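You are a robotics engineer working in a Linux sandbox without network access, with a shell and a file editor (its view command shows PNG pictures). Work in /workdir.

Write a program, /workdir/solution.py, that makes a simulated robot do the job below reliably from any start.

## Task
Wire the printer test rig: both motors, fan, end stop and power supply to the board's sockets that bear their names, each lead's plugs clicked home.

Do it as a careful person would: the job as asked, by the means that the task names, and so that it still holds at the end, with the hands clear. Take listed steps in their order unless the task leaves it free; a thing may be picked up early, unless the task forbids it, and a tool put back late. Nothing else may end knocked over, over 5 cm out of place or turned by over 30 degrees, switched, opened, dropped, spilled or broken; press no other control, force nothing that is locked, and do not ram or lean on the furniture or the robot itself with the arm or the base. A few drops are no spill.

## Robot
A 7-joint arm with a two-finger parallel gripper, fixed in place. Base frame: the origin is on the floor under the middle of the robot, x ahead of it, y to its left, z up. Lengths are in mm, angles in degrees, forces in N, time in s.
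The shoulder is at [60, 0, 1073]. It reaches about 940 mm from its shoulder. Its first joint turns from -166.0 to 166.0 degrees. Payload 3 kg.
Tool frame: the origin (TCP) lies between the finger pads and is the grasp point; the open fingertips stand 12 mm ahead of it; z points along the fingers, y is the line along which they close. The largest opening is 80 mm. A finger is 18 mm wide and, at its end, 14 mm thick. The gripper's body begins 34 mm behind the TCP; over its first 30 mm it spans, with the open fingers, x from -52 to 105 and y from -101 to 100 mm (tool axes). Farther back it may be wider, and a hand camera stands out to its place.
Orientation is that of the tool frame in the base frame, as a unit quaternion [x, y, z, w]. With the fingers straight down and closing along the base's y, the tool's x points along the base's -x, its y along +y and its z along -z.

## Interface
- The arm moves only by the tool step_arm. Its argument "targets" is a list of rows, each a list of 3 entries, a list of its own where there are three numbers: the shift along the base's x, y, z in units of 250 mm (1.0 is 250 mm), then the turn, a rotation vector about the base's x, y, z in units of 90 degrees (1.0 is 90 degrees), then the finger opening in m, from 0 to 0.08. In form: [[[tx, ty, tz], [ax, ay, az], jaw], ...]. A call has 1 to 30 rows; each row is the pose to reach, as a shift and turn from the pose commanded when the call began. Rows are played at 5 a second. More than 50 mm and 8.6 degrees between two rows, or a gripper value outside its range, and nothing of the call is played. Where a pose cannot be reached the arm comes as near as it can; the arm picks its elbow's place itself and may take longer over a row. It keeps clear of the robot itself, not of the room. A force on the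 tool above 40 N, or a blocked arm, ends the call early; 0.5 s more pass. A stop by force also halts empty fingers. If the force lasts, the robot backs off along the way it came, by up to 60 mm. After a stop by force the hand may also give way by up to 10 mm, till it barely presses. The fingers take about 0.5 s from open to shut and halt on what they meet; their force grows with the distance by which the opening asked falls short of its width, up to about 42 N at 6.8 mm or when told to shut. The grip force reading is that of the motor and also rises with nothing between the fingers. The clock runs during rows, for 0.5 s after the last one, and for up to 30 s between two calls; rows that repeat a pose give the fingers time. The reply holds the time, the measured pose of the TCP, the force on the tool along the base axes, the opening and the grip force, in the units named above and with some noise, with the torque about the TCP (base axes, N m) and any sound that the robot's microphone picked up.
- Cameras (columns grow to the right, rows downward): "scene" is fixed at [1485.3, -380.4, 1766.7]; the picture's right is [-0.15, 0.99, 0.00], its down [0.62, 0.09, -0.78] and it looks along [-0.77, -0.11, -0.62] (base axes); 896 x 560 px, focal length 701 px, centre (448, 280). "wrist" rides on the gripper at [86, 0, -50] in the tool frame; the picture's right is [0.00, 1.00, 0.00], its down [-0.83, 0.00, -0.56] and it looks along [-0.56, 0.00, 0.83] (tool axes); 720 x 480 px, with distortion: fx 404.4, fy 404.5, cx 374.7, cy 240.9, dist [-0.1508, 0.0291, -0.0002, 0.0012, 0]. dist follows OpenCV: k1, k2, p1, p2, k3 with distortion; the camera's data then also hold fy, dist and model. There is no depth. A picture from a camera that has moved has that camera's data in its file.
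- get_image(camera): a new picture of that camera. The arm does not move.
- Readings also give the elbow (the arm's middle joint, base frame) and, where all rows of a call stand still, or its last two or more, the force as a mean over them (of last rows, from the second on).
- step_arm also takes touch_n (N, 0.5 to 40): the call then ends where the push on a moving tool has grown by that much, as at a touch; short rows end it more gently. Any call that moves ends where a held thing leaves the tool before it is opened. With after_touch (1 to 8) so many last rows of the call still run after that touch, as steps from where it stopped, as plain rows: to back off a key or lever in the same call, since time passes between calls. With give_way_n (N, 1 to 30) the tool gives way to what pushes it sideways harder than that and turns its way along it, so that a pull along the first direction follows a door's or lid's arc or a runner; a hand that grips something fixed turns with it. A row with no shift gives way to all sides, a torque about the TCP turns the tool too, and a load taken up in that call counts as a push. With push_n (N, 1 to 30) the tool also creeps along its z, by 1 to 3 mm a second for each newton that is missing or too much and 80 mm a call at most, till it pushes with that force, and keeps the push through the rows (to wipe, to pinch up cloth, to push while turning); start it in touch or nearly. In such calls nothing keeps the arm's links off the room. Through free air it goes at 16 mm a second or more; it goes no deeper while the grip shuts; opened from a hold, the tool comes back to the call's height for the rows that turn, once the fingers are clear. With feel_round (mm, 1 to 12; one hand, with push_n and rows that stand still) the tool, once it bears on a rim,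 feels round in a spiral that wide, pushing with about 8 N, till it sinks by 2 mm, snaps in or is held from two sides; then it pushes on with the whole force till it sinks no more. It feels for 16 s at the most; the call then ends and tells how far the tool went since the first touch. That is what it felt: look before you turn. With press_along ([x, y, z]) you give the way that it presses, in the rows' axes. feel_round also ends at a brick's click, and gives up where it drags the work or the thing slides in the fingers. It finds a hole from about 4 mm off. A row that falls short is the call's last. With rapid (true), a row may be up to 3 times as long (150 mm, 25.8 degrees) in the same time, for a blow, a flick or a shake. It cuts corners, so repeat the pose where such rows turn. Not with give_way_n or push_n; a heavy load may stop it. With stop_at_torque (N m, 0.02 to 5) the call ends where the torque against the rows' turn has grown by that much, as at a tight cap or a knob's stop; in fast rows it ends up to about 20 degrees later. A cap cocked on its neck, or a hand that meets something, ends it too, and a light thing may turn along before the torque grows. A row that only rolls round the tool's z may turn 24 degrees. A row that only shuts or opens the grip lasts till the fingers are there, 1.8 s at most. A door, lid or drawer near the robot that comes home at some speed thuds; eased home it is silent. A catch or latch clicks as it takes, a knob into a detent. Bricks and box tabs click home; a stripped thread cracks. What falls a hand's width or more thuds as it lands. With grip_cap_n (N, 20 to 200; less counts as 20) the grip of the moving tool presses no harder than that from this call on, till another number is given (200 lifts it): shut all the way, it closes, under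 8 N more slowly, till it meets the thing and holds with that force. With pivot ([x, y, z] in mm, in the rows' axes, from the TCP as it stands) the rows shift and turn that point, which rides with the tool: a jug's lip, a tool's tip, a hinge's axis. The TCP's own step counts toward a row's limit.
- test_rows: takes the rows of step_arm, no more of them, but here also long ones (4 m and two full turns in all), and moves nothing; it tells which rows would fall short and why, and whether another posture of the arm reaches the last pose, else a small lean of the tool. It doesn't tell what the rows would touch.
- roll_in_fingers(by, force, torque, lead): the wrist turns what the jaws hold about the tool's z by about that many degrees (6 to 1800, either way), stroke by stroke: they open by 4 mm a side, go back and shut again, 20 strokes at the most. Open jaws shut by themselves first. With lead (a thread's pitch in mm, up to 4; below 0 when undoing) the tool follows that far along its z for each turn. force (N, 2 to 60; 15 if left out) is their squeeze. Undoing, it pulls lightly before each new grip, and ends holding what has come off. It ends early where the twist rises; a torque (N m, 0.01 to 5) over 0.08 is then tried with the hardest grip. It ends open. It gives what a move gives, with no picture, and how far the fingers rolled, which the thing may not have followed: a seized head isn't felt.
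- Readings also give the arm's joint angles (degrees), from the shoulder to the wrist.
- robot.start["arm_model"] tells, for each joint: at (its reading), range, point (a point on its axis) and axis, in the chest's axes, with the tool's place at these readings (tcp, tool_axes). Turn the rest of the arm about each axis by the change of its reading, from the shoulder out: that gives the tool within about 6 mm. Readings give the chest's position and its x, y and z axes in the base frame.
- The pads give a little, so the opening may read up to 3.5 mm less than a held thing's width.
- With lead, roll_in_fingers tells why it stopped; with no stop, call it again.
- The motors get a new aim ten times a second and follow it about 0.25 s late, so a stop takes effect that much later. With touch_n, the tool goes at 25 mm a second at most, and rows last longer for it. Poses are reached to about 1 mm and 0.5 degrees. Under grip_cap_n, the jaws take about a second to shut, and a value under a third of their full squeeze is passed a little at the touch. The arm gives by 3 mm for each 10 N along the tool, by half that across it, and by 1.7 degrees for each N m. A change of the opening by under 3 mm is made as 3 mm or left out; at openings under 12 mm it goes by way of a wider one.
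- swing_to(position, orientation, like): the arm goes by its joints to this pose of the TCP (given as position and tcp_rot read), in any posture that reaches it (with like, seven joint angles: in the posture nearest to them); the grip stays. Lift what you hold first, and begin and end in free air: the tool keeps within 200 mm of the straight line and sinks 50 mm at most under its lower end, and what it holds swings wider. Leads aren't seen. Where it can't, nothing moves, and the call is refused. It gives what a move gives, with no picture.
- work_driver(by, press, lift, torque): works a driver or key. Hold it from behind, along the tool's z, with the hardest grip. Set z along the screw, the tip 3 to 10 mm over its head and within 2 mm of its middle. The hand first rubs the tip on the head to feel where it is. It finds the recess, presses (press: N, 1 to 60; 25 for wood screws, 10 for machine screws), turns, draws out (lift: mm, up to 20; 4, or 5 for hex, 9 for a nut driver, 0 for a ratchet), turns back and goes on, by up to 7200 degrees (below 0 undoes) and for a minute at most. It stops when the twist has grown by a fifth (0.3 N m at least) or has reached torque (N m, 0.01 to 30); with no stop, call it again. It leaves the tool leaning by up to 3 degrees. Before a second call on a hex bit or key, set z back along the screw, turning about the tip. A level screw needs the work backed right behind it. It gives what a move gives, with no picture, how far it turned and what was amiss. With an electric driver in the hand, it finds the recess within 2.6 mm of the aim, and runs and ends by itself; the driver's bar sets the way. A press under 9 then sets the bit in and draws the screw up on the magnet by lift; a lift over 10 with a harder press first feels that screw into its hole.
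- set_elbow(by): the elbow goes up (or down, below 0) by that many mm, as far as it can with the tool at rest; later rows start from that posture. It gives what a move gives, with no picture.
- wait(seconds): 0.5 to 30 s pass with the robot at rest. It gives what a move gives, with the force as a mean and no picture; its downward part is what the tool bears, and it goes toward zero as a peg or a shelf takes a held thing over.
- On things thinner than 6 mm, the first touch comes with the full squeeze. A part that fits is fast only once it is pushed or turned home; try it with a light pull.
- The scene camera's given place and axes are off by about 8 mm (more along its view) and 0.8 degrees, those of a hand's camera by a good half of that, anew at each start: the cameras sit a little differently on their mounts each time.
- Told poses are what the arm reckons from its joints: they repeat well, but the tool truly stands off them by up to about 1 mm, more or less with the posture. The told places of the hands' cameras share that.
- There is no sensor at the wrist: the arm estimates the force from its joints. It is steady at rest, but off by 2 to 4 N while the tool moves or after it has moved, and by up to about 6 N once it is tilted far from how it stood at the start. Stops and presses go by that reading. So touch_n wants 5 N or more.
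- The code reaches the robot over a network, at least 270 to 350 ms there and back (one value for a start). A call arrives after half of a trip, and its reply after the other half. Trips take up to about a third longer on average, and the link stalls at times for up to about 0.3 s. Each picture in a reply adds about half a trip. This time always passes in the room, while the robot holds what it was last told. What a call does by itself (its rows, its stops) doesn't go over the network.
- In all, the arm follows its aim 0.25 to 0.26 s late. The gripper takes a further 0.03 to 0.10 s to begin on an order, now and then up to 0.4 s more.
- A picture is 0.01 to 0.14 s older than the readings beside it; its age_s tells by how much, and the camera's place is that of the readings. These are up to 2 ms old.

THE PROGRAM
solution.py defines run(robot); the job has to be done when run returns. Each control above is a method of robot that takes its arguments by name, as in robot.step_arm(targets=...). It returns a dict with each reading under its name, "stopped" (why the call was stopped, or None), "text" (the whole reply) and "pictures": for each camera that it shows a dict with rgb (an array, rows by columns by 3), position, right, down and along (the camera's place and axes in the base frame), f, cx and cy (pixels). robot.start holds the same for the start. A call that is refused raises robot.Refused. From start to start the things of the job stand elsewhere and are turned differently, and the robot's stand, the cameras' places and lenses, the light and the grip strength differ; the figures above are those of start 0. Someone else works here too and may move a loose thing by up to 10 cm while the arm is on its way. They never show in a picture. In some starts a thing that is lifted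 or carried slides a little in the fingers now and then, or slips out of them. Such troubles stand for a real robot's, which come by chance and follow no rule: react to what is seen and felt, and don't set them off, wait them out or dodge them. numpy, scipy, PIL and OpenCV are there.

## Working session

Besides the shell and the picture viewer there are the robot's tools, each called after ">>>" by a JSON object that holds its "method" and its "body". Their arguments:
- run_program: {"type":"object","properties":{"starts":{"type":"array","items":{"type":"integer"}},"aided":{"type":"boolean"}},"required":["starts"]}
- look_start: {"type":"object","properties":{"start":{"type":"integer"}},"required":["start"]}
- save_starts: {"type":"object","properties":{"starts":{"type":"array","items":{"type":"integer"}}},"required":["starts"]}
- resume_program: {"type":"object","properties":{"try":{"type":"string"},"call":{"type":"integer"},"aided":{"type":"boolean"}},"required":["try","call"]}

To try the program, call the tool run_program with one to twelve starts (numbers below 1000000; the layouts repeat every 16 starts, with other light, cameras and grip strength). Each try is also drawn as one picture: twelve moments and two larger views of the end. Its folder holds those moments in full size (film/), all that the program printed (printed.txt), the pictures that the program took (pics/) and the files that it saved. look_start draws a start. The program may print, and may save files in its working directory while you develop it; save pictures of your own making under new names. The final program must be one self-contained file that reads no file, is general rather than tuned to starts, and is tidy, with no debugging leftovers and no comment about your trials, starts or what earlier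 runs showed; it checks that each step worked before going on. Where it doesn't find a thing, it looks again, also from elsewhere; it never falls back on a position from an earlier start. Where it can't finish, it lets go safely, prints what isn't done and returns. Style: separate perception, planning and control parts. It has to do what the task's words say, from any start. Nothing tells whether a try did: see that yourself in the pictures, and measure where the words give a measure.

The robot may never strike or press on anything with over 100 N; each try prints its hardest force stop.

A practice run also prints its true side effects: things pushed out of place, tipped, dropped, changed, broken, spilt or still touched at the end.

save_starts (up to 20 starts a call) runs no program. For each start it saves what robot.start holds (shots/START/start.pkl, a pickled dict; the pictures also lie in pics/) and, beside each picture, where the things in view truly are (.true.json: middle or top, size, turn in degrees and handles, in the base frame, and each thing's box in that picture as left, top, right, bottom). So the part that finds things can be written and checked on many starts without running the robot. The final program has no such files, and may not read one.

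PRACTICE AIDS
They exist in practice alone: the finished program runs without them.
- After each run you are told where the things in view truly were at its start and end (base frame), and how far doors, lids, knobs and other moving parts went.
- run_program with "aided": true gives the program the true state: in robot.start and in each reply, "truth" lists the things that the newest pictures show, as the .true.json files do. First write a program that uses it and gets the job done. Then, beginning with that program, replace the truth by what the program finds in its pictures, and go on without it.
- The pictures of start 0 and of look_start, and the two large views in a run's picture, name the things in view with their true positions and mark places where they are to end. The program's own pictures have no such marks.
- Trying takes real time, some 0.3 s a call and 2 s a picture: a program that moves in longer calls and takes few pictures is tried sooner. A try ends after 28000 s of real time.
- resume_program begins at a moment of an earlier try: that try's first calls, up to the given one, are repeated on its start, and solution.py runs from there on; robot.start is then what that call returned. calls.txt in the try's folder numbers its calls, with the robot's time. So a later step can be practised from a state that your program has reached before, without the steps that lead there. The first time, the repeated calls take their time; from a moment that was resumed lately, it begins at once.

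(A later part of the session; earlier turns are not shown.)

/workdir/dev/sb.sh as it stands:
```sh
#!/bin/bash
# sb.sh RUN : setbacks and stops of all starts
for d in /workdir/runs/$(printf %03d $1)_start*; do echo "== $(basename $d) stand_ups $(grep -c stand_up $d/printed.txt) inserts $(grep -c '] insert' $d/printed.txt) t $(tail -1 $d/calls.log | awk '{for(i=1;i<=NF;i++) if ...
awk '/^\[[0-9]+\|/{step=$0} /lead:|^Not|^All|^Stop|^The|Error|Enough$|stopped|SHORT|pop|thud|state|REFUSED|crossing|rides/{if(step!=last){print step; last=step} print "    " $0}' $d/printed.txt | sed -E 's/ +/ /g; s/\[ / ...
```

>>> {"method": "run_program", "body": {"starts": [442,443,444,445,446,447,448,449,450,451,458,462], "aided": true}}

```text
start 442: the program ran to its end; ended at 1045 s after 538 calls; force stops 0; side effects: none; picture: runs/077_start442/film.png
truly, at the start (base frame, mm): green motor lead middle [788.0, 383.0, 883.0]; green plug middle [728.0, 431.0, 885.0], turned -111.0 degrees; green plug middle [711.0, 387.0, 885.0], turned -111.0 degrees; red fan lead middle [684.0, 357.0, 883.0]; red plug middle [613.0, 390.0, 885.0], turned -91.0 degrees; red plug middle [612.0, 342.0, 885.0], turned -91.0 degrees; yellow power lead middle [838.0, -138.0, 883.0]; yellow plug middle [763.0, -118.0, 885.0], turned -86.0 degrees; yellow plug middle [767.0, -165.0, 885.0], turned -86.0 degrees; white switch lead middle [734.0, -273.0, 883.0]; white plug middle [683.0, -212.0, 885.0], turned -125.0 degrees; white plug middle [662.0, -255.0, 885.0], turned -124.0 degrees; blue motor lead middle [801.0, -321.0, 883.0]; blue plug middle [726.0, -329.0, 886.0], turned -65.0 degrees; blue plug middle [744.0, -374.0, 885.0], turned -62.0 degrees
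truly, at the end (base frame, mm): green motor lead middle [730.0, 91.0, 945.0]; green plug middle [745.0, 57.0, 950.0], turned -90.0 degrees; green plug middle [663.0, 128.0, 915.0], turned -90.0 degrees; red fan lead middle [715.0, 54.0, 952.0]; red plug middle [725.0, -9.0, 914.0], turned -90.0 degrees; red plug middle [663.0, 95.0, 915.0], turned -90.0 degrees; yellow power lead middle [673.0, 182.0, 976.0]; yellow plug middle [664.0, 161.0, 915.0], turned -90.0 degrees; yellow plug middle [684.0, 228.0, 941.0], turned 90.0 degrees; white switch lead middle [695.0, 8.0, 970.0]; white plug middle [663.0, 62.0, 915.0], turned -90.0 degrees; white plug middle [662.0, -33.0, 914.0], turned -91.0 degrees; blue motor lead middle [712.0, 79.0, 957.0]; blue plug middle [746.0, 137.0, 950.0], turned -90.0 degrees; blue plug middle [663.0, 28.0, 915.0], turned 90.0 degrees; frame corner screw middle [870.0, -28.0, 902.0], turned to 0.0 degrees (shut 0.0, open 1440.0)
truly, parts that move: frame corner screw turns from 0 (shut) to 1440 (open) degrees: 0 at the start, 0 to 0 on the way, 0 at the end
                                                                                                                                                                                                                                                                                                                                                                                                                                                                                                                                                                                                                                                                                                                                                                                                                                                                                                                                                                                                                                                                                                                                                                                                                                                                                                                                        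                                                                                                                                                                                                                                                                                                                                                                                                                                                                                                                                                                                                                                                                                                                                                                                                                                                                                                                                                                                                                                                                                                                                                                                                                                                          .

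start 443: the program ran to its end; ended at 1052 s after 543 calls; force stops 0; side effects: none; picture: runs/077_start443/film.png
truly, at the start (base frame, mm): green motor lead middle [764.0, 354.0, 883.0]; green plug middle [704.0, 403.0, 885.0], turned -111.0 degrees; green plug middle [687.0, 358.0, 885.0], turned -111.0 degrees; red fan lead middle [697.0, 300.0, 883.0]; red plug middle [622.0, 314.0, 885.0], turned -82.0 degrees; red plug middle [629.0, 267.0, 885.0], turned -82.0 degrees; yellow power lead middle [681.0, -181.0, 883.0]; yellow plug middle [608.0, -159.0, 885.0], turned -88.0 degrees; yellow plug middle [609.0, -207.0, 885.0], turned -88.0 degrees; white switch lead middle [693.0, -255.0, 883.0]; white plug middle [617.0, -267.0, 885.0], turned -63.0 degrees; white plug middle [639.0, -310.0, 885.0], turned -63.0 degrees; blue motor lead middle [759.0, -401.0, 883.0]; blue plug middle [694.0, -360.0, 885.0], turned -104.0 degrees; blue plug middle [683.0, -407.0, 885.0], turned -104.0 degrees
truly, at the end (base frame, mm): green motor lead middle [680.0, 39.0, 944.0]; green plug middle [696.0, 7.0, 950.0], turned -90.0 degrees; green plug middle [613.0, 78.0, 915.0], turned -90.0 degrees; red fan lead middle [668.0, 6.0, 954.0]; red plug middle [677.0, -59.0, 914.0], turned -90.0 degrees; red plug middle [614.0, 46.0, 915.0], turned -91.0 degrees; yellow power lead middle [602.0, 146.0, 973.0]; yellow plug middle [613.0, 111.0, 915.0], turned -90.0 degrees; yellow plug middle [632.0, 178.0, 940.0], turned 90.0 degrees; white switch lead middle [651.0, -41.0, 964.0]; white plug middle [613.0, 12.0, 915.0], turned -90.0 degrees; white plug middle [614.0, -83.0, 914.0], turned -90.0 degrees; blue motor lead middle [665.0, 27.0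, 958.0]; blue plug middle [696.0, 87.0, 950.0], turned -90.0 degrees; blue plug middle [614.0, -21.0, 915.0], turned 90.0 degrees; frame corner screw middle [820.0, -78.0, 902.0], turned to 0.0 degrees (shut 0.0, open 1440.0)
truly, parts that move: frame corner screw turns from 0 (shut) to 1440 (open) degrees: 0 at the start, 0 to 0 on the way, 0 at the end
                                                                                                                                                                                                                                                                                                                                                                                                                                                                                                                                                                                                                                                                                                                                                                                                                                                                                                                                                                                                                                                                                                                                                                                                                                                                                                                                                                                                                                                                                                                                                                                                                                                                                                                                                                                                                                                                                                                                                                                                                                                                                                                      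                                                                                                                                                                                                                                                                                                                                                                                                                                                                            .

start 444: the program ran to its end; ended at 3571 s after 1711 calls; force stops 3, the hardest at 40 N; side effects: rig red lead a is still touched; rig red lead is still touched; picture: runs/077_start444/film.png
truly, at the start (base frame, mm): green motor lead middle [592.0, 453.0, 883.0]; green plug middle [517.0, 468.0, 885.0], turned -84.0 degrees; green plug middle [522.0, 421.0, 885.0], turned -84.0 degrees; red fan lead middle [669.0, 309.0, 883.0]; red plug middle [616.0, 364.0, 885.0], turned -118.0 degrees; red plug middle [594.0, 321.0, 885.0], turned -118.0 degrees; yellow power lead middle [608.0, -143.0, 883.0]; yellow plug middle [540.0, -106.0, 885.0], turned -101.0 degrees; yellow plug middle [531.0, -153.0, 885.0], turned -101.0 degrees; white switch lead middle [748.0, -223.0, 883.0]; white plug middle [672.0, -210.0, 885.0], turned -82.0 degrees; white plug middle [679.0, -257.0, 885.0], turned -82.0 degrees; blue motor lead middle [750.0, -308.0, 883.0]; blue plug middle [674.0, -300.0, 885.0], turned -78.0 degrees; blue plug middle [684.0, -347.0, 885.0], turned -78.0 degrees; glass wash jar middle [790.0, 120.0, 925.0], turned -90.0 degrees
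truly, at the end (base frame, mm): green motor lead middle [635.0, 90.0, 940.0]; green plug middle [646.0, 57.0, 950.0], turned -90.0 degrees; green plug middle [564.0, 128.0, 915.0], turned -90.0 degrees; red fan lead middle [609.0, -102.0, 902.0]; red plug middle [586.0, -124.0, 886.0], turned -152.0 degrees; red plug middle [625.0, -13.0, 915.0], turned -90.0 degrees; yellow power lead middle [607.0, -136.0, 882.0]; yellow plug middle [537.0, -104.0, 885.0], turned -99.0 degrees; yellow plug middle [533.0, -153.0, 885.0], turned -94.0 degrees; white switch lead middle [748.0, -223.0, 883.0]; white plug middle [672.0, -210.0, 885.0], turned -82.0 degrees; white plug middle [679.0, -257.0, 885.0], turned -82.0 degrees; blue motor lead middle [638.0, 73.0, 940.0]; blue plug middle [646.0, 137.0, 950.0], turned 88.0 degrees; blue plug middle [643.0, -6.0, 902.0], turned -78.0 degrees; frame corner middle [801.0, -50.0, 889.0], turned -90.0 degrees
truly, parts that move: frame corner screw turns from 0 (shut) to 1440 (open) degrees: 0 at the start, 0 to 0 on the way, 0 at the end; spares case latch slides from 0 (shut) to 26 (open) mm: 0 at the start, 0 to 0 on the way, 0 at the end
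                                                                                                                                                                                                                                                                                                                                                                                                                                                                                                                                                                                                                                                                                                                                                                                                                                                                                                                                                                                                                                                                                                                                                                                                                                                                                                                                                                                                                                                                                                                                                                                                                                                                                                                                                                                                                                                                                                                                                                                                                                                                                                                                                                                                                                                                                                                                                                                                                                                                                                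                                                                                                  .

start 445: the program ran to its end; ended at 1084 s after 572 calls; force stops 0; side effects: none; picture: runs/077_start445/film.png
truly, at the start (base frame, mm): green motor lead middle [748.0, 412.0, 883.0]; green plug middle [671.0, 410.0, 885.0], turned -70.0 degrees; green plug middle [687.0, 365.0, 885.0], turned -70.0 degrees; red fan lead middle [776.0, 268.0, 883.0]; red plug middle [703.0, 293.0, 885.0], turned -91.0 degrees; red plug middle [703.0, 245.0, 885.0], turned -91.0 degrees; yellow power lead middle [635.0, -220.0, 883.0]; yellow plug middle [564.0, -192.0, 885.0], turned -94.0 degrees; yellow plug middle [561.0, -240.0, 885.0], turned -94.0 degrees; white switch lead middle [658.0, -323.0, 883.0]; white plug middle [604.0, -308.0, 885.0], turned -118.0 degrees; white plug middle [582.0, -351.0, 885.0], turned -118.0 degrees; blue motor lead middle [717.0, -401.0, 883.0]; blue plug middle [665.0, -345.0, 886.0], turned -119.0 degrees; blue plug middle [642.0, -387.0, 885.0], turned -119.0 degrees
truly, at the end (base frame, mm): green motor lead middle [683.0, 46.0, 947.0]; green plug middle [697.0, 7.0, 950.0], turned -90.0 degrees; green plug middle [614.0, 78.0, 915.0], turned -90.0 degrees; red fan lead middle [665.0, 5.0, 950.0]; red plug middle [676.0, -59.0, 914.0], turned -90.0 degrees; red plug middle [613.0, 45.0, 915.0], turned -90.0 degrees; yellow power lead middle [598.0, 150.0, 970.0]; yellow plug middle [612.0, 111.0, 915.0], turned -90.0 degrees; yellow plug middle [632.0, 178.0, 940.0], turned 90.0 degrees; white switch lead middle [646.0, -17.0, 956.0]; white plug middle [613.0, 12.0, 915.0], turned -91.0 degrees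; white plug middle [612.0, -83.0, 914.0], turned -90.0 degrees; blue motor lead middle [673.0, 28.0, 957.0]; blue plug middle [613.0, -21.0, 915.0], turned -89.0 degrees; blue plug middle [696.0, 86.0, 950.0], turned -91.0 degrees; frame corner screw middle [820.0, -78.0, 902.0], turned to 0.0 degrees (shut 0.0, open 1440.0)
truly, parts that move: frame corner screw turns from 0 (shut) to 1440 (open) degrees: 0 at the start, 0 to 0 on the way, 0 at the end
                                                                                                                                                                                                                                                                                                                                                                                                                                                                                                                                                                                                                                                                                                                                                                                                                                                                                                                                                                                                                                                                                                                                                                                                                                                                                                                                                                                                                                                                                                                                                                                                                                                                                                                                                                                                                                                                                                                                                                                                                 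                                                                                                                                                                                                                                                                                                                                                                                                                                                                                                                                                                                 .

start 446: the program ran to its end; ended at 1110 s after 574 calls; force stops 0; side effects: none; picture: runs/077_start446/film.png
truly, at the start (base frame, mm): green motor lead middle [780.0, 417.0, 883.0]; green plug middle [710.0, 448.0, 885.0], turned -96.0 degrees; green plug middle [705.0, 400.0, 885.0], turned -96.0 degrees; red fan lead middle [815.0, 330.0, 883.0]; red plug middle [743.0, 357.0, 885.0], turned -92.0 degrees; red plug middle [742.0, 309.0, 885.0], turned -92.0 degrees; yellow power lead middle [750.0, -186.0, 883.0]; yellow plug middle [680.0, -153.0, 885.0], turned -97.0 degrees; yellow plug middle [674.0, -201.0, 885.0], turned -97.0 degrees; white switch lead middle [885.0, -230.0, 883.0]; white plug middle [814.0, -205.0, 885.0], turned -90.0 degrees; white plug middle [810.0, -252.0, 885.0], turned -92.0 degrees; blue motor lead middle [770.0, -316.0, 883.0]; blue plug middle [697.0, -339.0, 885.0], turned -54.0 degrees; blue plug middle [725.0, -378.0, 885.0], turned -54.0 degrees
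truly, at the end (base frame, mm): green motor lead middle [780.0, 89.0, 945.0]; green plug middle [795.0, 57.0, 950.0], turned -90.0 degrees; green plug middle [713.0, 128.0, 915.0], turned -91.0 degrees; red fan lead middle [765.0, 58.0, 952.0]; red plug middle [775.0, -9.0, 914.0], turned -90.0 degrees; red plug middle [713.0, 96.0, 915.0], turned -91.0 degrees; yellow power lead middle [756.0, 178.0, 971.0]; yellow plug middle [713.0, 161.0, 915.0], turned -90.0 degrees; yellow plug middle [731.0, 228.0, 940.0], turned 90.0 degrees; white switch lead middle [730.0, 26.0, 939.0]; white plug middle [712.0, 62.0, 915.0], turned -90.0 degrees; white plug middle [712.0, -34.0, 914.0], turned 91.0 degrees; blue motor lead middle [760.0, 78.0, 959.0]; blue plug middle [795.0, 137.0, 950.0], turned -90.0 degrees; blue plug middle [713.0, 29.0, 915.0], turned 90.0 degrees; frame corner screw middle [920.0, -28.0, 902.0], turned to 0.0 degrees (shut 0.0, open 1440.0)
truly, parts that move: frame corner screw turns from 0 (shut) to 1440 (open) degrees: 0 at the start, 0 to 0 on the way, 0 at the end
                                                                                                                                                                                                                                                                                                                                                                                                                                                                                                                                                                                                                                                                                                                                                                                                                                                                                                                                                                                                                                                                                                                                                                                                                                                                                                                                        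                                                                                                                                                                                                                                                                                                                                                                                                                                                                                                                                                                                                                                                                                                                                                                                                                                                                                                                                                                                                                                                                                                                                                                                                                                                          .

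start 447: the program ran to its end; ended at 1002 s after 531 calls; force stops 0; side effects: none; picture: runs/077_start447/film.png
truly, at the start (base frame, mm): green motor lead middle [731.0, 334.0, 883.0]; green plug middle [654.0, 337.0, 885.0], turned -75.0 degrees; green plug middle [667.0, 291.0, 885.0], turned -75.0 degrees; red fan lead middle [649.0, 212.0, 883.0]; red plug middle [600.0, 271.0, 885.0], turned -122.0 degrees; red plug middle [575.0, 231.0, 885.0], turned -122.0 degrees; yellow power lead middle [677.0, -259.0, 883.0]; yellow plug middle [601.0, -246.0, 885.0], turned -82.0 degrees; yellow plug middle [608.0, -293.0, 885.0], turned -82.0 degrees; white switch lead middle [752.0, -376.0, 883.0]; white plug middle [689.0, -333.0, 885.0], turned -106.0 degrees; white plug middle [675.0, -379.0, 885.0], turned -106.0 degrees; blue motor lead middle [686.0, -502.0, 883.0]; blue plug middle [626.0, -455.0, 885.0], turned -110.0 degrees; blue plug middle [609.0, -500.0, 885.0], turned -110.0 degrees
truly, at the end (base frame, mm): green motor lead middle [681.0, -7.0, 945.0]; green plug middle [696.0, -43.0, 950.0], turned -90.0 degrees; green plug middle [613.0, 28.0, 915.0], turned -91.0 degrees; red fan lead middle [665.0, -43.0, 958.0]; red plug middle [677.0, -109.0, 914.0], turned -90.0 degrees; red plug middle [613.0, -5.0, 915.0], turned -90.0 degrees; yellow power lead middle [607.0, 90.0, 975.0]; yellow plug middle [614.0, 61.0, 915.0], turned -90.0 degrees; yellow plug middle [632.0, 128.0, 940.0], turned 90.0 degrees; white switch lead middle [636.0, -71.0, 938.0]; white plug middle [613.0, -38.0, 915.0], turned -90.0 degrees; white plug middle [612.0, -132.0, 914.0], turned 90.0 degrees; blue motor lead middle [665.0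, -24.0, 962.0]; blue plug middle [696.0, 37.0, 950.0], turned -90.0 degrees; blue plug middle [613.0, -71.0, 915.0], turned 90.0 degrees; frame corner screw middle [820.0, -128.0, 902.0], turned to 0.0 degrees (shut 0.0, open 1440.0)
truly, parts that move: frame corner screw turns from 0 (shut) to 1440 (open) degrees: 0 at the start, 0 to 0 on the way, 0 at the end
                                                                                                                                                                                                                                                                                                                                                                                                                                                                                                                                                                                                                                                                                                                                                                                                                                                                                                                                                                                                                                                                                                                                                                                                                                                                                                                                                                                                                                                                                                                                                                                                                                                                                                                                                                                                                                                                                                                                                                                                                                                                                                              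                                                                                                                                                                                                                                                                                                                                                                                                                                                                                    .

start 448: the program ran to its end; ended at 2009 s after 1085 calls; force stops 0; side effects: rig red lead b on the floor; picture: runs/077_start448/film.png
truly, at the start (base frame, mm): green motor lead middle [735.0, -179.0, 884.0]; green plug middle [744.0, -102.0, 885.0], turned -169.0 degrees; green plug middle [697.0, -113.0, 885.0], turned -169.0 degrees; red fan lead middle [728.0, -249.0, 883.0]; red plug middle [679.0, -190.0, 886.0], turned -121.0 degrees; red plug middle [655.0, -231.0, 885.0], turned -124.0 degrees; yellow power lead middle [422.0, -678.0, 883.0]; yellow plug middle [401.0, -604.0, 885.0], turned -146.0 degrees; yellow plug middle [361.0, -631.0, 885.0], turned -146.0 degrees; white switch lead middle [317.0, -638.0, 883.0]; white plug middle [259.0, -582.0, 885.0], turned -106.0 degrees; white plug middle [246.0, -628.0, 885.0], turned -106.0 degrees; blue motor lead middle [208.0, -751.0, 883.0]; blue plug middle [192.0, -676.0, 885.0], turned -150.0 degrees; blue plug middle [151.0, -700.0, 885.0], turned -150.0 degrees
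truly, at the end (base frame, mm): green motor lead middle [540.0, -412.0, 953.0]; green plug middle [524.0, -343.0, 915.0], turned -135.0 degrees; green plug middle [532.0, -451.0, 950.0], turned 45.0 degrees; red fan lead middle [821.0, -62.0, 7.0]; red plug middle [759.0, -44.0, 9.0], turned 29.0 degrees; yellow power lead middle [565.0, -288.0, 973.0]; yellow plug middle [548.0, -320.0, 915.0], turned -135.0 degrees; yellow plug middle [608.0, -286.0, 940.0], turned 45.0 degrees; white switch lead middle [466.0, -457.0, 955.0]; white plug middle [478.0, -389.0, 915.0], turned -135.0 degrees; white plug middle [411.0, -456.0, 914.0], turned -135.0 degrees; blue motor lead middle [525.0, -412.0, 955.0]; blue plug middle [589.0, -395.0, 950.0], turned -135.0 degrees; blue plug middle [454.0, -413.0, 915.0], turned 45.0 degrees; frame corner screw middle [560.0, -600.0, 902.0], turned to 0.0 degrees (shut 0.0, open 1440.0); glass wash jar middle [679.0, -509.0, 925.0], turned -135.0 degrees
truly, parts that move: frame corner screw turns from 0 (shut) to 1440 (open) degrees: 0 at the start, 0 to 0 on the way, 0 at the end; spares case latch slides from 0 (shut) to 26 (open) mm: 0 at the start, 0 to 0 on the way, 0 at the end
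                                                                                                                                                                                                                                                                                                                                                                                                                                                                                                                                                                                                                                                                                                                                                                                                                                                                                                                                                                                                                                                                                                                                                                                                                                                                                                                                                                                                                                                                                                                                                                                                                                                                                                                                                                                                                                                                                                                                                                                                                                                                                                                                                                                                                                                                                                                                                                                                                                                                                                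                                                                                                  .

start 449: the program ran to its end; ended at 2361 s after 1185 calls; force stops 0; side effects: none; picture: runs/077_start449/film.png
truly, at the start (base frame, mm): green motor lead middle [880.0, 287.0, 883.0]; green plug middle [817.0, 332.0, 885.0], turned -108.0 degrees; green plug middle [803.0, 286.0, 885.0], turned -108.0 degrees; red fan lead middle [808.0, 249.0, 883.0]; red plug middle [737.0, 283.0, 885.0], turned -93.0 degrees; red plug middle [734.0, 235.0, 885.0], turned -93.0 degrees; yellow power lead middle [745.0, -272.0, 883.0]; yellow plug middle [690.0, -255.0, 885.0], turned -116.0 degrees; yellow plug middle [669.0, -298.0, 885.0], turned -116.0 degrees; white switch lead middle [845.0, -304.0, 883.0]; white plug middle [770.0, -289.0, 885.0], turned -84.0 degrees; white plug middle [775.0, -336.0, 885.0], turned -84.0 degrees; blue motor lead middle [745.0, -406.0, 883.0]; blue plug middle [669.0, -415.0, 885.0], turned -65.0 degrees; blue plug middle [689.0, -459.0, 885.0], turned -65.0 degrees
truly, at the end (base frame, mm): green motor lead middle [781.0, -13.0, 944.0]; green plug middle [796.0, -43.0, 950.0], turned -90.0 degrees; green plug middle [713.0, 27.0, 915.0], turned -91.0 degrees; red fan lead middle [751.0, -66.0, 932.0]; red plug middle [713.0, -4.0, 916.0], turned 88.0 degrees; red plug middle [775.0, -109.0, 914.0], turned -90.0 degrees; yellow power lead middle [752.0, 94.0, 953.0]; yellow plug middle [713.0, 61.0, 915.0], turned -90.0 degrees; yellow plug middle [733.0, 128.0, 940.0], turned 90.0 degrees; white switch lead middle [752.0, -102.0, 955.0]; white plug middle [715.0, -38.0, 916.0], turned -90.0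 degrees; white plug middle [712.0, -133.0, 914.0], turned -90.0 degrees; blue motor lead middle [764.0, -22.0, 957.0]; blue plug middle [796.0, 37.0, 950.0], turned -91.0 degrees; blue plug middle [713.0, -70.0, 915.0], turned 90.0 degrees; frame corner screw middle [920.0, -128.0, 902.0], turned to 0.0 degrees (shut 0.0, open 1440.0)
truly, parts that move: frame corner screw turns from 0 (shut) to 1440 (open) degrees: 0 at the start, 0 to 0 on the way, 0 at the end
                                                                                                                                                                                                                                                                                                                                                                                                                                                                                                                                                                                                                                                                                                                                                                                                                                                                                                                                                                                                                                                                                                                                                                                                                                                                                                                                                                                                                                                                                                                                                                                                                                                                                                                                                                                                                                                                                                                                                                                                       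                                                                                                                                                                                                                                                                                                                                                                                                                                                                                                                                                                                           .

start 450: the program ran to its end; ended at 1054 s after 532 calls; force stops 0; side effects: none; picture: runs/077_start450/film.png
truly, at the start (base frame, mm): green motor lead middle [703.0, 289.0, 883.0]; green plug middle [645.0, 339.0, 885.0], turned -113.0 degrees; green plug middle [626.0, 295.0, 885.0], turned -113.0 degrees; red fan lead middle [780.0, 237.0, 883.0]; red plug middle [714.0, 276.0, 886.0], turned -103.0 degrees; red plug middle [704.0, 229.0, 885.0], turned -102.0 degrees; yellow power lead middle [755.0, -280.0, 884.0]; yellow plug middle [686.0, -241.0, 885.0], turned -104.0 degrees; yellow plug middle [681.0, -293.0, 886.0], turned -101.0 degrees; white switch lead middle [718.0, -339.0, 883.0]; white plug middle [641.0, -335.0, 885.0], turned -76.0 degrees; white plug middle [653.0, -381.0, 885.0], turned -76.0 degrees; blue motor lead middle [729.0, -425.0, 883.0]; blue plug middle [652.0, -421.0, 885.0], turned -75.0 degrees; blue plug middle [665.0, -467.0, 885.0], turned -75.0 degrees
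truly, at the end (base frame, mm): green motor lead middle [680.0, 0.0, 954.0]; green plug middle [696.0, -43.0, 950.0], turned -89.0 degrees; green plug middle [613.0, 27.0, 915.0], turned -90.0 degrees; red fan lead middle [666.0, -44.0, 956.0]; red plug middle [677.0, -109.0, 914.0], turned -90.0 degrees; red plug middle [613.0, -5.0, 915.0], turned -90.0 degrees; yellow power lead middle [659.0, 89.0, 977.0]; yellow plug middle [632.0, 128.0, 940.0], turned -90.0 degrees; yellow plug middle [612.0, 61.0, 915.0], turned -90.0 degrees; white switch lead middle [637.0, -71.0, 937.0]; white plug middle [613.0, -38.0, 915.0], turned -90.0 degrees; white plug middle [612.0, -132.0, 914.0], turned 90.0 degrees; blue motor lead middle [665.0, -22.0, 960.0]; blue plug middle [696.0, 37.0, 950.0], turned -90.0 degrees; blue plug middle [613.0, -70.0, 915.0], turned 91.0 degrees; frame corner screw middle [820.0, -128.0, 902.0], turned to 0.0 degrees (shut 0.0, open 1440.0)
truly, parts that move: frame corner screw turns from 0 (shut) to 1440 (open) degrees: 0 at the start, 0 to 0 on the way, 0 at the end
                                                                                                                                                                                                                                                                                                                                                                                                                                                                                                                                                                                                                                                                                                                                                                                                                                                                                                                                                                                                                                                                                                                                                                                                                                                                                                                                  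                                                                                                                                                                                                                                                                                                                                                                                                                                                                                                                                                                                                                                                                                                                                                                                                                                                                                                                                                                                                                                                                                                                                                                                                                                                                .

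start 451: the program ran to its end; ended at 1069 s after 544 calls; force stops 0; side effects: none; picture: runs/077_start451/film.png
truly, at the start (base frame, mm): green motor lead middle [831.0, 220.0, 883.0]; green plug middle [758.0, 245.0, 885.0], turned -91.0 degrees; green plug middle [757.0, 197.0, 885.0], turned -91.0 degrees; red fan lead middle [721.0, 156.0, 883.0]; red plug middle [646.0, 174.0, 885.0], turned -85.0 degrees; red plug middle [650.0, 126.0, 885.0], turned -85.0 degrees; yellow power lead middle [747.0, -349.0, 883.0]; yellow plug middle [675.0, -318.0, 885.0], turned -97.0 degrees; yellow plug middle [673.0, -366.0, 885.0], turned -96.0 degrees; white switch lead middle [805.0, -394.0, 884.0]; white plug middle [728.0, -386.0, 886.0], turned -78.0 degrees; white plug middle [738.0, -434.0, 885.0], turned -76.0 degrees; blue motor lead middle [689.0, -555.0, 883.0]; blue plug middle [616.0, -533.0, 885.0], turned -89.0 degrees; blue plug middle [617.0, -581.0, 885.0], turned -89.0 degrees
truly, at the end (base frame, mm): green motor lead middle [725.0, -108.0, 956.0]; green plug middle [663.0, -72.0, 915.0], turned -90.0 degrees; green plug middle [746.0, -143.0, 949.0], turned 90.0 degrees; red fan lead middle [716.0, -145.0, 957.0]; red plug middle [726.0, -209.0, 914.0], turned -90.0 degrees; red plug middle [663.0, -105.0, 915.0], turned -91.0 degrees; yellow power lead middle [654.0, -10.0, 971.0]; yellow plug middle [663.0, -39.0, 915.0], turned -90.0 degrees; yellow plug middle [682.0, 28.0, 940.0], turned 89.0 degrees; white switch lead middle [680.0, -194.0, 978.0]; white plug middle [664.0, -138.0, 915.0], turned -90.0 degrees; white plug middle [662.0, -233.0, 914.0], turned 90.0 degrees; blue motor lead middle [715.0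, -123.0, 960.0]; blue plug middle [746.0, -63.0, 950.0], turned -90.0 degrees; blue plug middle [663.0, -171.0, 915.0], turned 90.0 degrees; frame corner screw middle [870.0, -228.0, 902.0], turned to 0.0 degrees (shut 0.0, open 1440.0)
truly, parts that move: frame corner screw turns from 0 (shut) to 1440 (open) degrees: 0 at the start, 0 to 0 on the way, 0 at the end
                                                                                                                                                                                                                                                                                                                                                                                                                                                                                                                                                                                                                                                                                                                                                                                                                                                                                                                                                                                                                                                                                                                                                                                                                                                                                                                                                                                                                                                                                                                                                                                                                                                                                                                                                                                                                                                                                                                                                                                                                                                                                                           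                                                                                                                                                                                                                                                                                                                                                                                                                                                                                       .

start 458: the program ran to its end; ended at 1250 s after 635 calls; force stops 0; side effects: none; picture: runs/077_start458/film.png
truly, at the start (base frame, mm): green motor lead middle [788.0, 383.0, 883.0]; green plug middle [728.0, 431.0, 885.0], turned -111.0 degrees; green plug middle [711.0, 386.0, 885.0], turned -111.0 degrees; red fan lead middle [684.0, 356.0, 883.0]; red plug middle [613.0, 390.0, 885.0], turned -91.0 degrees; red plug middle [612.0, 342.0, 885.0], turned -91.0 degrees; yellow power lead middle [838.0, -139.0, 883.0]; yellow plug middle [763.0, -118.0, 885.0], turned -86.0 degrees; yellow plug middle [767.0, -166.0, 885.0], turned -86.0 degrees; white switch lead middle [734.0, -274.0, 883.0]; white plug middle [683.0, -212.0, 885.0], turned -125.0 degrees; white plug middle [662.0, -255.0, 885.0], turned -124.0 degrees; blue motor lead middle [801.0, -321.0, 883.0]; blue plug middle [726.0, -330.0, 886.0], turned -65.0 degrees; blue plug middle [744.0, -375.0, 885.0], turned -62.0 degrees
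truly, at the end (base frame, mm): green motor lead middle [729.0, 97.0, 951.0]; green plug middle [746.0, 57.0, 950.0], turned -89.0 degrees; green plug middle [663.0, 127.0, 915.0], turned -89.0 degrees; red fan lead middle [711.0, 47.0, 941.0]; red plug middle [663.0, 95.0, 915.0], turned -90.0 degrees; red plug middle [727.0, -9.0, 915.0], turned 91.0 degrees; yellow power lead middle [653.0, 195.0, 976.0]; yellow plug middle [662.0, 161.0, 915.0], turned -90.0 degrees; yellow plug middle [682.0, 228.0, 940.0], turned 90.0 degrees; white switch lead middle [702.0, 4.0, 958.0]; white plug middle [664.0, 62.0, 915.0], turned -90.0 degrees; white plug middle [663.0, -33.0, 914.0], turned -89.0 degrees; blue motor lead middle [714.0, 78.0, 955.0]; blue plug middle [746.0, 137.0, 950.0], turned -90.0 degrees; blue plug middle [663.0, 28.0, 915.0], turned 90.0 degrees; frame corner screw middle [870.0, -28.0, 902.0], turned to 0.0 degrees (shut 0.0, open 1440.0)
truly, parts that move: frame corner screw turns from 0 (shut) to 1440 (open) degrees: 0 at the start, 0 to 0 on the way, 0 at the end
                                                                                                                                                                                                                                                                                                                                                                                                                                                                                                                                                                                                                                                                                                                                                                                                                                                                                                                                                                                                                                                                                                                                                                                                                                                                                                                                         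                                                                                                                                                                                                                                                                                                                                                                                                                                                                                                                                                                                                                                                                                                                                                                                                                                                                                                                                                                                                                                                                                                                                                                                                                                                         .

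start 462: the program ran to its end; ended at 1171 s after 599 calls; force stops 0; side effects: none; picture: runs/077_start462/film.png
truly, at the start (base frame, mm): green motor lead middle [780.0, 417.0, 883.0]; green plug middle [710.0, 448.0, 885.0], turned -96.0 degrees; green plug middle [705.0, 400.0, 885.0], turned -96.0 degrees; red fan lead middle [815.0, 330.0, 883.0]; red plug middle [743.0, 357.0, 885.0], turned -92.0 degrees; red plug middle [742.0, 309.0, 885.0], turned -92.0 degrees; yellow power lead middle [750.0, -186.0, 883.0]; yellow plug middle [680.0, -153.0, 885.0], turned -97.0 degrees; yellow plug middle [674.0, -201.0, 885.0], turned -97.0 degrees; white switch lead middle [885.0, -230.0, 883.0]; white plug middle [814.0, -205.0, 885.0], turned -90.0 degrees; white plug middle [810.0, -252.0, 885.0], turned -92.0 degrees; blue motor lead middle [770.0, -316.0, 883.0]; blue plug middle [697.0, -339.0, 885.0], turned -54.0 degrees; blue plug middle [725.0, -378.0, 885.0], turned -54.0 degrees
truly, at the end (base frame, mm): green motor lead middle [783.0, 85.0, 952.0]; green plug middle [796.0, 57.0, 950.0], turned -90.0 degrees; green plug middle [713.0, 128.0, 915.0], turned -90.0 degrees; red fan lead middle [766.0, 58.0, 953.0]; red plug middle [776.0, -9.0, 914.0], turned -90.0 degrees; red plug middle [713.0, 95.0, 915.0], turned -91.0 degrees; yellow power lead middle [686.0, 205.0, 956.0]; yellow plug middle [713.0, 161.0, 915.0], turned 89.0 degrees; yellow plug middle [732.0, 229.0, 940.0], turned 90.0 degrees; white switch lead middle [732.0, 28.0, 938.0]; white plug middle [712.0, 62.0, 915.0], turned -90.0 degrees; white plug middle [712.0, -33.0, 914.0], turned 89.0 degrees; blue motor lead middle [762.0, 78.0, 960.0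]; blue plug middle [796.0, 137.0, 950.0], turned -91.0 degrees; blue plug middle [713.0, 30.0, 915.0], turned 91.0 degrees; frame corner screw middle [920.0, -28.0, 902.0], turned to 0.0 degrees (shut 0.0, open 1440.0)
truly, parts that move: frame corner screw turns from 0 (shut) to 1440 (open) degrees: 0 at the start, 0 to 0 on the way, 0 at the end
                                                                                                                                                                                                                                                                                                                                                                                                                                                                                                                                                                                                                                                                                                                                                                                                                                                                                                                                                                                                                                                                                                                                                                                                                                                                                                                                                                                                                                                                                                                                                                                                                                                                                                                                                                                                                                                                                                                                                                                                                                                                                                                             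                                                                                                                                                                                                                                                                                                                                                                                                                                                                     .
```

```bash
cd /workdir; ls runs | tail -15; dev/sb.sh 77 60
```

```text
076_start439
076_start440
076_start441
077_start442
077_start443
077_start444
077_start445
077_start446
077_start447
077_start448
077_start449
077_start450
077_start451
077_start458
077_start462
== 077_start442 stand_ups 10 inserts 10 t 1044.1
[530|1036] check yellow 
 All ten plugs have clicked home.
== 077_start443 stand_ups 10 inserts 10 t 1050.9
[535|1043] check yellow 
 All ten plugs have clicked home.
== 077_start444 stand_ups 33 inserts 30 t 3570.6
[271|520] stand_up red board FAN
 [278] [49.7 146.9 305.1] F [0.8 0.3 0.] w 15.4 25.4 pop, pop
[297|572] shed red 
 state board X MOTOR empty
 X motor lead: it has come out of board X MOTOR
 state X MOTOR empty
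 X motor lead: it has come out of X MOTOR
[383|736] pick blue X MOTOR
 X motor lead: the plug can not go in as it is held
[398|783] put_down blue 
 [399] [87.1 -396.2 305.1] F [0.8 -0.6 -1.6] w 9.8 23.7 pop
 [404] [-10.6 -422.4 28.8] F [-0.7 0.8 -0.2] w 9.8 23.3 STOP7 the force on the tool cha
[414|816] shed blue 
 state FAN empty
 fan lead: it has come out of FAN
[478|950] pick blue board X MOTOR
 X motor lead: the fingers did not close squarely on the plug
[493|979] pick blue board X MOTOR
 X motor lead: the fingers did not close squarely on the plug
[534|1059] insert blue board X MOTOR
 X motor lead: the plug can not go in as it is held
[543|1082] unplug blue X MOTOR
 [548] [79.7 43. 101.8] F [-0.8 1.2 -3.2] w 16.8 26.7 pop
 X motor lead: its other plug does not hang free
[552|1108] put_down blue 
 [557] [-11.7 -419.4 25.8] F [0.2 0.4 1.2] w 16.4 26.2 STOP6 the force on the tool cha
[567|1135] pick blue board X MOTOR
 [577] [0.1 -400.3 24.2] F [0.5 0.5 0.8] w 32.2 0.7 STOP5 the force on the tool cha
 X motor lead: something is in the way of the fingers
[581|1170] pick blue board X MOTOR
 [591] [7.2 -394.5 20.8] F [-0.4 -1.3 2.5] w 37.8 0.0 STOP5 the force on the tool cha
 X motor lead: something is in the way of the fingers
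[595|1201] pick blue board X MOTOR
 [605] [7.7 -392.9 21.9] F [0. 0.2 -0.7] w 28.0 0.0 STOP4 the force on the tool cha
 X motor lead: something is in the way of the fingers
[609|1232] draw_clear blue 
 [617] [-17.3 -431.7 22.8] F [-1.7 -0.8 -0.3] w 0.0 30.1 STOP8 the force on the tool cha
 [618] [-21.7 -441.4 24.3] F [-0.6 0.4 -1.9] w 0.0 0.0 STOP6 the force on the tool pas
 X motor lead: STOP6 the force on the tool pas
[622|1258] pick blue board X MOTOR
 [632] [-17.4 -434.4 18.1] F [0.3 -0.5 1.] w 29.0 0.0 STOP7 the force on the tool cha
 X motor lead: something is in the way of the fingers
[636|1285] pick blue board X MOTOR
 [646] [4. -392.7 19.4] F [0.9 0.6 2.4] w 35.3 0.1 STOP7 the force on the tool cha
 X motor lead: something is in the way of the fingers
[680|1381] stand_up blue board X MOTOR
 X motor lead: its other plug does not hang free
[707|1436] draw_clear blue 
 [715] [17.9 -387.3 23.] F [0.1 0.7 1.9] w 0.0 34.2 STOP8 the force on the tool cha
 [716] [32.7 -388.1 23.2] F [-1.3 -0.3 1.1] w 3.5 0.1 STOP7 the force on the tool pas
 X motor lead: STOP7 the force on the tool pas
[771|1563] pick blue X MOTOR
 X motor lead: no plug can be gripped where it lies
[781|1589] unplug blue board X MOTOR
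 [786] [-2.7 -64.9 67.6] F [-0.3 0.2 -0.9] w 15.4 24.9 pop
[807|1647] pick blue X MOTOR
 X motor lead: no plug can be gripped where it lies
[817|1671] unplug blue board X MOTOR
 [822] [-3.7 -65. 67.3] F [-0.4 0.2 -1.1] w 15.4 28.0 pop
[845|1730] pick blue board X MOTOR
== 077_start445 stand_ups 11 inserts 11 t 1083.6
[205|385] pick red board FAN
 [223] [93.9 248.4 42.5] F [-0.5 0.3 -0.2] w 0.0 23.1 STOP2 the held thing left the t
 fan lead: STOP2 the held thing left the t
[338|635] put_down yellow 
 [344] [-8.9 259.1 14.1] F [-0.3 1.9 1.] w 15.1 29.1 STOP6 the force on the tool cha
[564|1076] check yellow 
 All ten plugs have clicked home.
== 077_start446 stand_ups 12 inserts 10 t 1109.2
[404|784] pick white END STOP
 [415] [26.6 -176.9 23.] F [1.1 -1.3 2.2] w 0.0 0.0 STOP1 the held thing left the t
 end stop lead: the fingers did not close squarely on the plug
[566|1101] check yellow 
 All ten plugs have clicked home.
== 077_start447 stand_ups 11 inserts 10 t 1001.2
[523|994] check yellow 
 state Y MOTOR hidden
 All ten plugs have clicked home.
== 077_start448 stand_ups 12 inserts 11 t 2008.2
[10|17] pick green board Y MOTOR
 crossing 77 [39.8 263. 2.5]
 crossing 154 [53.2 260.1 2.5]
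[242|475] insert red board FAN
 fan lead: the plug can not go in as it is held
[273|541] stand_up red board FAN
 fan lead: its other plug does not hang free
[317|629] stand_up red board FAN
 fan lead: its other plug does not hang free
[350|693] draw_clear red 
 [358] [66.6 288.3 36.3] F [-0. -0.8 1.4] w 0.0 0.0 STOP8 the force on the tool cha
[395|797] insert red board FAN
 [412] [-2.2 3.9 159.7] F [0.5 -1.2 -1.8] w 15.2 0.1 pop
[412|826] shed red 
 [415] [9.3 249.6 39.3] F [1.9 -3. -0.7] w 30.4 0.0 thud, thud, thud
 state board FAN empty
 fan lead: it has come out of board FAN
[430|864] pick red board FAN
 fan lead: no loose plug was found
[488|955] pinch_cord red 
 fan lead: the cord can not be pinched where it lies
[504|988] pick red board FAN
 fan lead: no loose plug was found
[562|1073] pinch_cord red 
 fan lead: the cord can not be pinched where it lies
[580|1112] pick red board FAN
 fan lead: no loose plug was found
[638|1203] pinch_cord red 
 fan lead: the cord can not be pinched where it lies
[654|1234] pick red board FAN
 fan lead: no loose plug was found
[712|1324] pinch_cord red 
 fan lead: the cord can not be pinched where it lies
[728|1357] pick red board FAN
 fan lead: no loose plug was found
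[786|1447] pinch_cord red 
 fan lead: the cord can not be pinched where it lies
[802|1478] pick red board FAN
 fan lead: no loose plug was found
[1075|1996] check yellow 
 Not done: fan lead at board FAN, fan lead at FAN
== 077_start449 stand_ups 17 inserts 21 t 2360.4
[287|559] stand_up red FAN
 [292] [64. -99. 61.9] F [-0.1 -0.3 -1.4] w 0.0 20.6 STOP4 the held thing left the t
 fan lead: STOP4 the held thing left the t
[296|574] pick red FAN
 fan lead: no plug can be gripped where it lies
[318|614] unplug red board FAN
 [320] [-10.2 0.5 56.1] F [-0.7 0.2 1.8] w 19.8 0.0 STOP7 the force on the tool cha
 [322] [-10.6 1.1 55.8] F [-2.2 -0.5 2.7] w 19.8 0.0 STOP6 the force on the tool cha
 [327] [-5. -1.5 66.1] F [0. -0.7 -1.] w 15.4 28.0 pop
 fan lead: its other plug does not hang free
[393|772] pick red board FAN
 fan lead: no plug can be gripped where it lies
[403|794] unplug red FAN
 [408] [59.4 -104.1 65.9] F [-0.3 0.3 -1.] w 15.4 28.3 pop
 fan lead: its other plug does not hang free
[412|816] put_down red 
 #85 rides [array([0.1, 365.6, 13.6]), array([-19.3, 282.2, 103.5])]
 #86 rides [array([36.2, 305.4, 17.8]), array([15.7, 278.2, 125.5])]
[492|983] pick red FAN
 fan lead: no plug can be gripped where it lies
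[502|1022] unplug red board FAN
 [507] [-5. 0.1 66.7] F [0.8 0.6 -1.1] w 15.4 27.3 pop
[530|1080] pick red board FAN
 [544] [58.1 -175.7 34.4] F [0.3 1. 1.3] w 10.2 27.8 STOP5 the force on the tool cha
 fan lead: the plug has slid in the fingers
[552|1118] pick red board FAN
 [566] [64.6 -182.7 23.5] F [0.2 0.4 1.7] w 9.9 27.9 STOP6 the force on the tool cha
 fan lead: the plug has slid in the fingers
[574|1157] pick red board FAN
 [588] [63.6 -180.8 23.7] F [-0.8 0.5 0.5] w 9.9 27.8 STOP7 the force on the tool cha
 fan lead: the plug has slid in the fingers
[596|1196] unplug red FAN
 [601] [59.5 -104. 66.] F [0.1 0.2 -1.8] w 15.4 28.3 pop
[626|1257] pick red FAN
 fan lead: no plug can be gripped where it lies
[636|1294] unplug red board FAN
 [641] [-4.6 0.4 66.8] F [0.4 1.1 -0.7] w 15.4 28.3 pop
[691|1401] insert red board FAN
 fan lead: the plug can not go in as it is held
[699|1418] pick red board FAN
 fan lead: no plug can be gripped where it lies
[709|1440] unplug red FAN
 [714] [58.8 -104.1 65.5] F [1.4 1. -1.] w 15.4 27.8 pop
[843|1707] put_down yellow 
 [844] [-18.9 -251.1 190.6] F [1.4 -0.6 -0.6] w 0.0 22.1 STOP5 the held thing left the t
 power lead: STOP5 the held thing left the t
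[1100|2202] insert yellow POWER SUPPLY
 power lead: the plug did not click home
[1177|2353] check yellow 
 All ten plugs have clicked home.
== 077_start450 stand_ups 11 inserts 10 t 1053.4
[12|37] pick green board Y MOTOR
 crossing 117 [131.8 271.1 2.5]
 crossing 130 [134.8 277.6 2.5]
[524|1046] check yellow 
 All ten plugs have clicked home.
== 077_start451 stand_ups 10 inserts 10 t 1068.6
[256|506] pick red FAN
 fan lead: the plug is not in the hand
[536|1060] check yellow 
 All ten plugs have clicked home.
== 077_start458 stand_ups 13 inserts 11 t 1249.8
[23|41] stand_up green board Y MOTOR
 [29] [83.4 -12.5 78.7] F [1.1 1.5 0.9] w 16.3 32.1 STOP4 the force on the tool cha
[31|62] stand_up green board Y MOTOR
 [33] [63.5 -81. 42.5] F [-0.5 -0.4 0.4] w 15.4 31.9 STOP4 the force on the tool cha
[72|142] pick green Y MOTOR
 Y motor lead: the plug has slid in the fingers
[107|200] stand_up green Y MOTOR
 [111] [82. -15.8 76.1] F [0.4 -0.9 1.4] w 16.2 32.1 STOP4 the force on the tool cha
[430|838] pick white END STOP
 end stop lead: the plug has moved
[442|866] pick white END STOP
 end stop lead: the plug has moved
[454|897] pick white END STOP
 end stop lead: the plug has moved
[466|927] unplug white board END STOP
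 [471] [-3.3 -34.3 67.8] F [0.6 0.3 -0.4] w 15.4 32.1 pop
[627|1241] check yellow 
 All ten plugs have clicked home.
== 077_start462 stand_ups 11 inserts 12 t 1170.4
[591|1161] check yellow 
 All ten plugs have clicked home.
```

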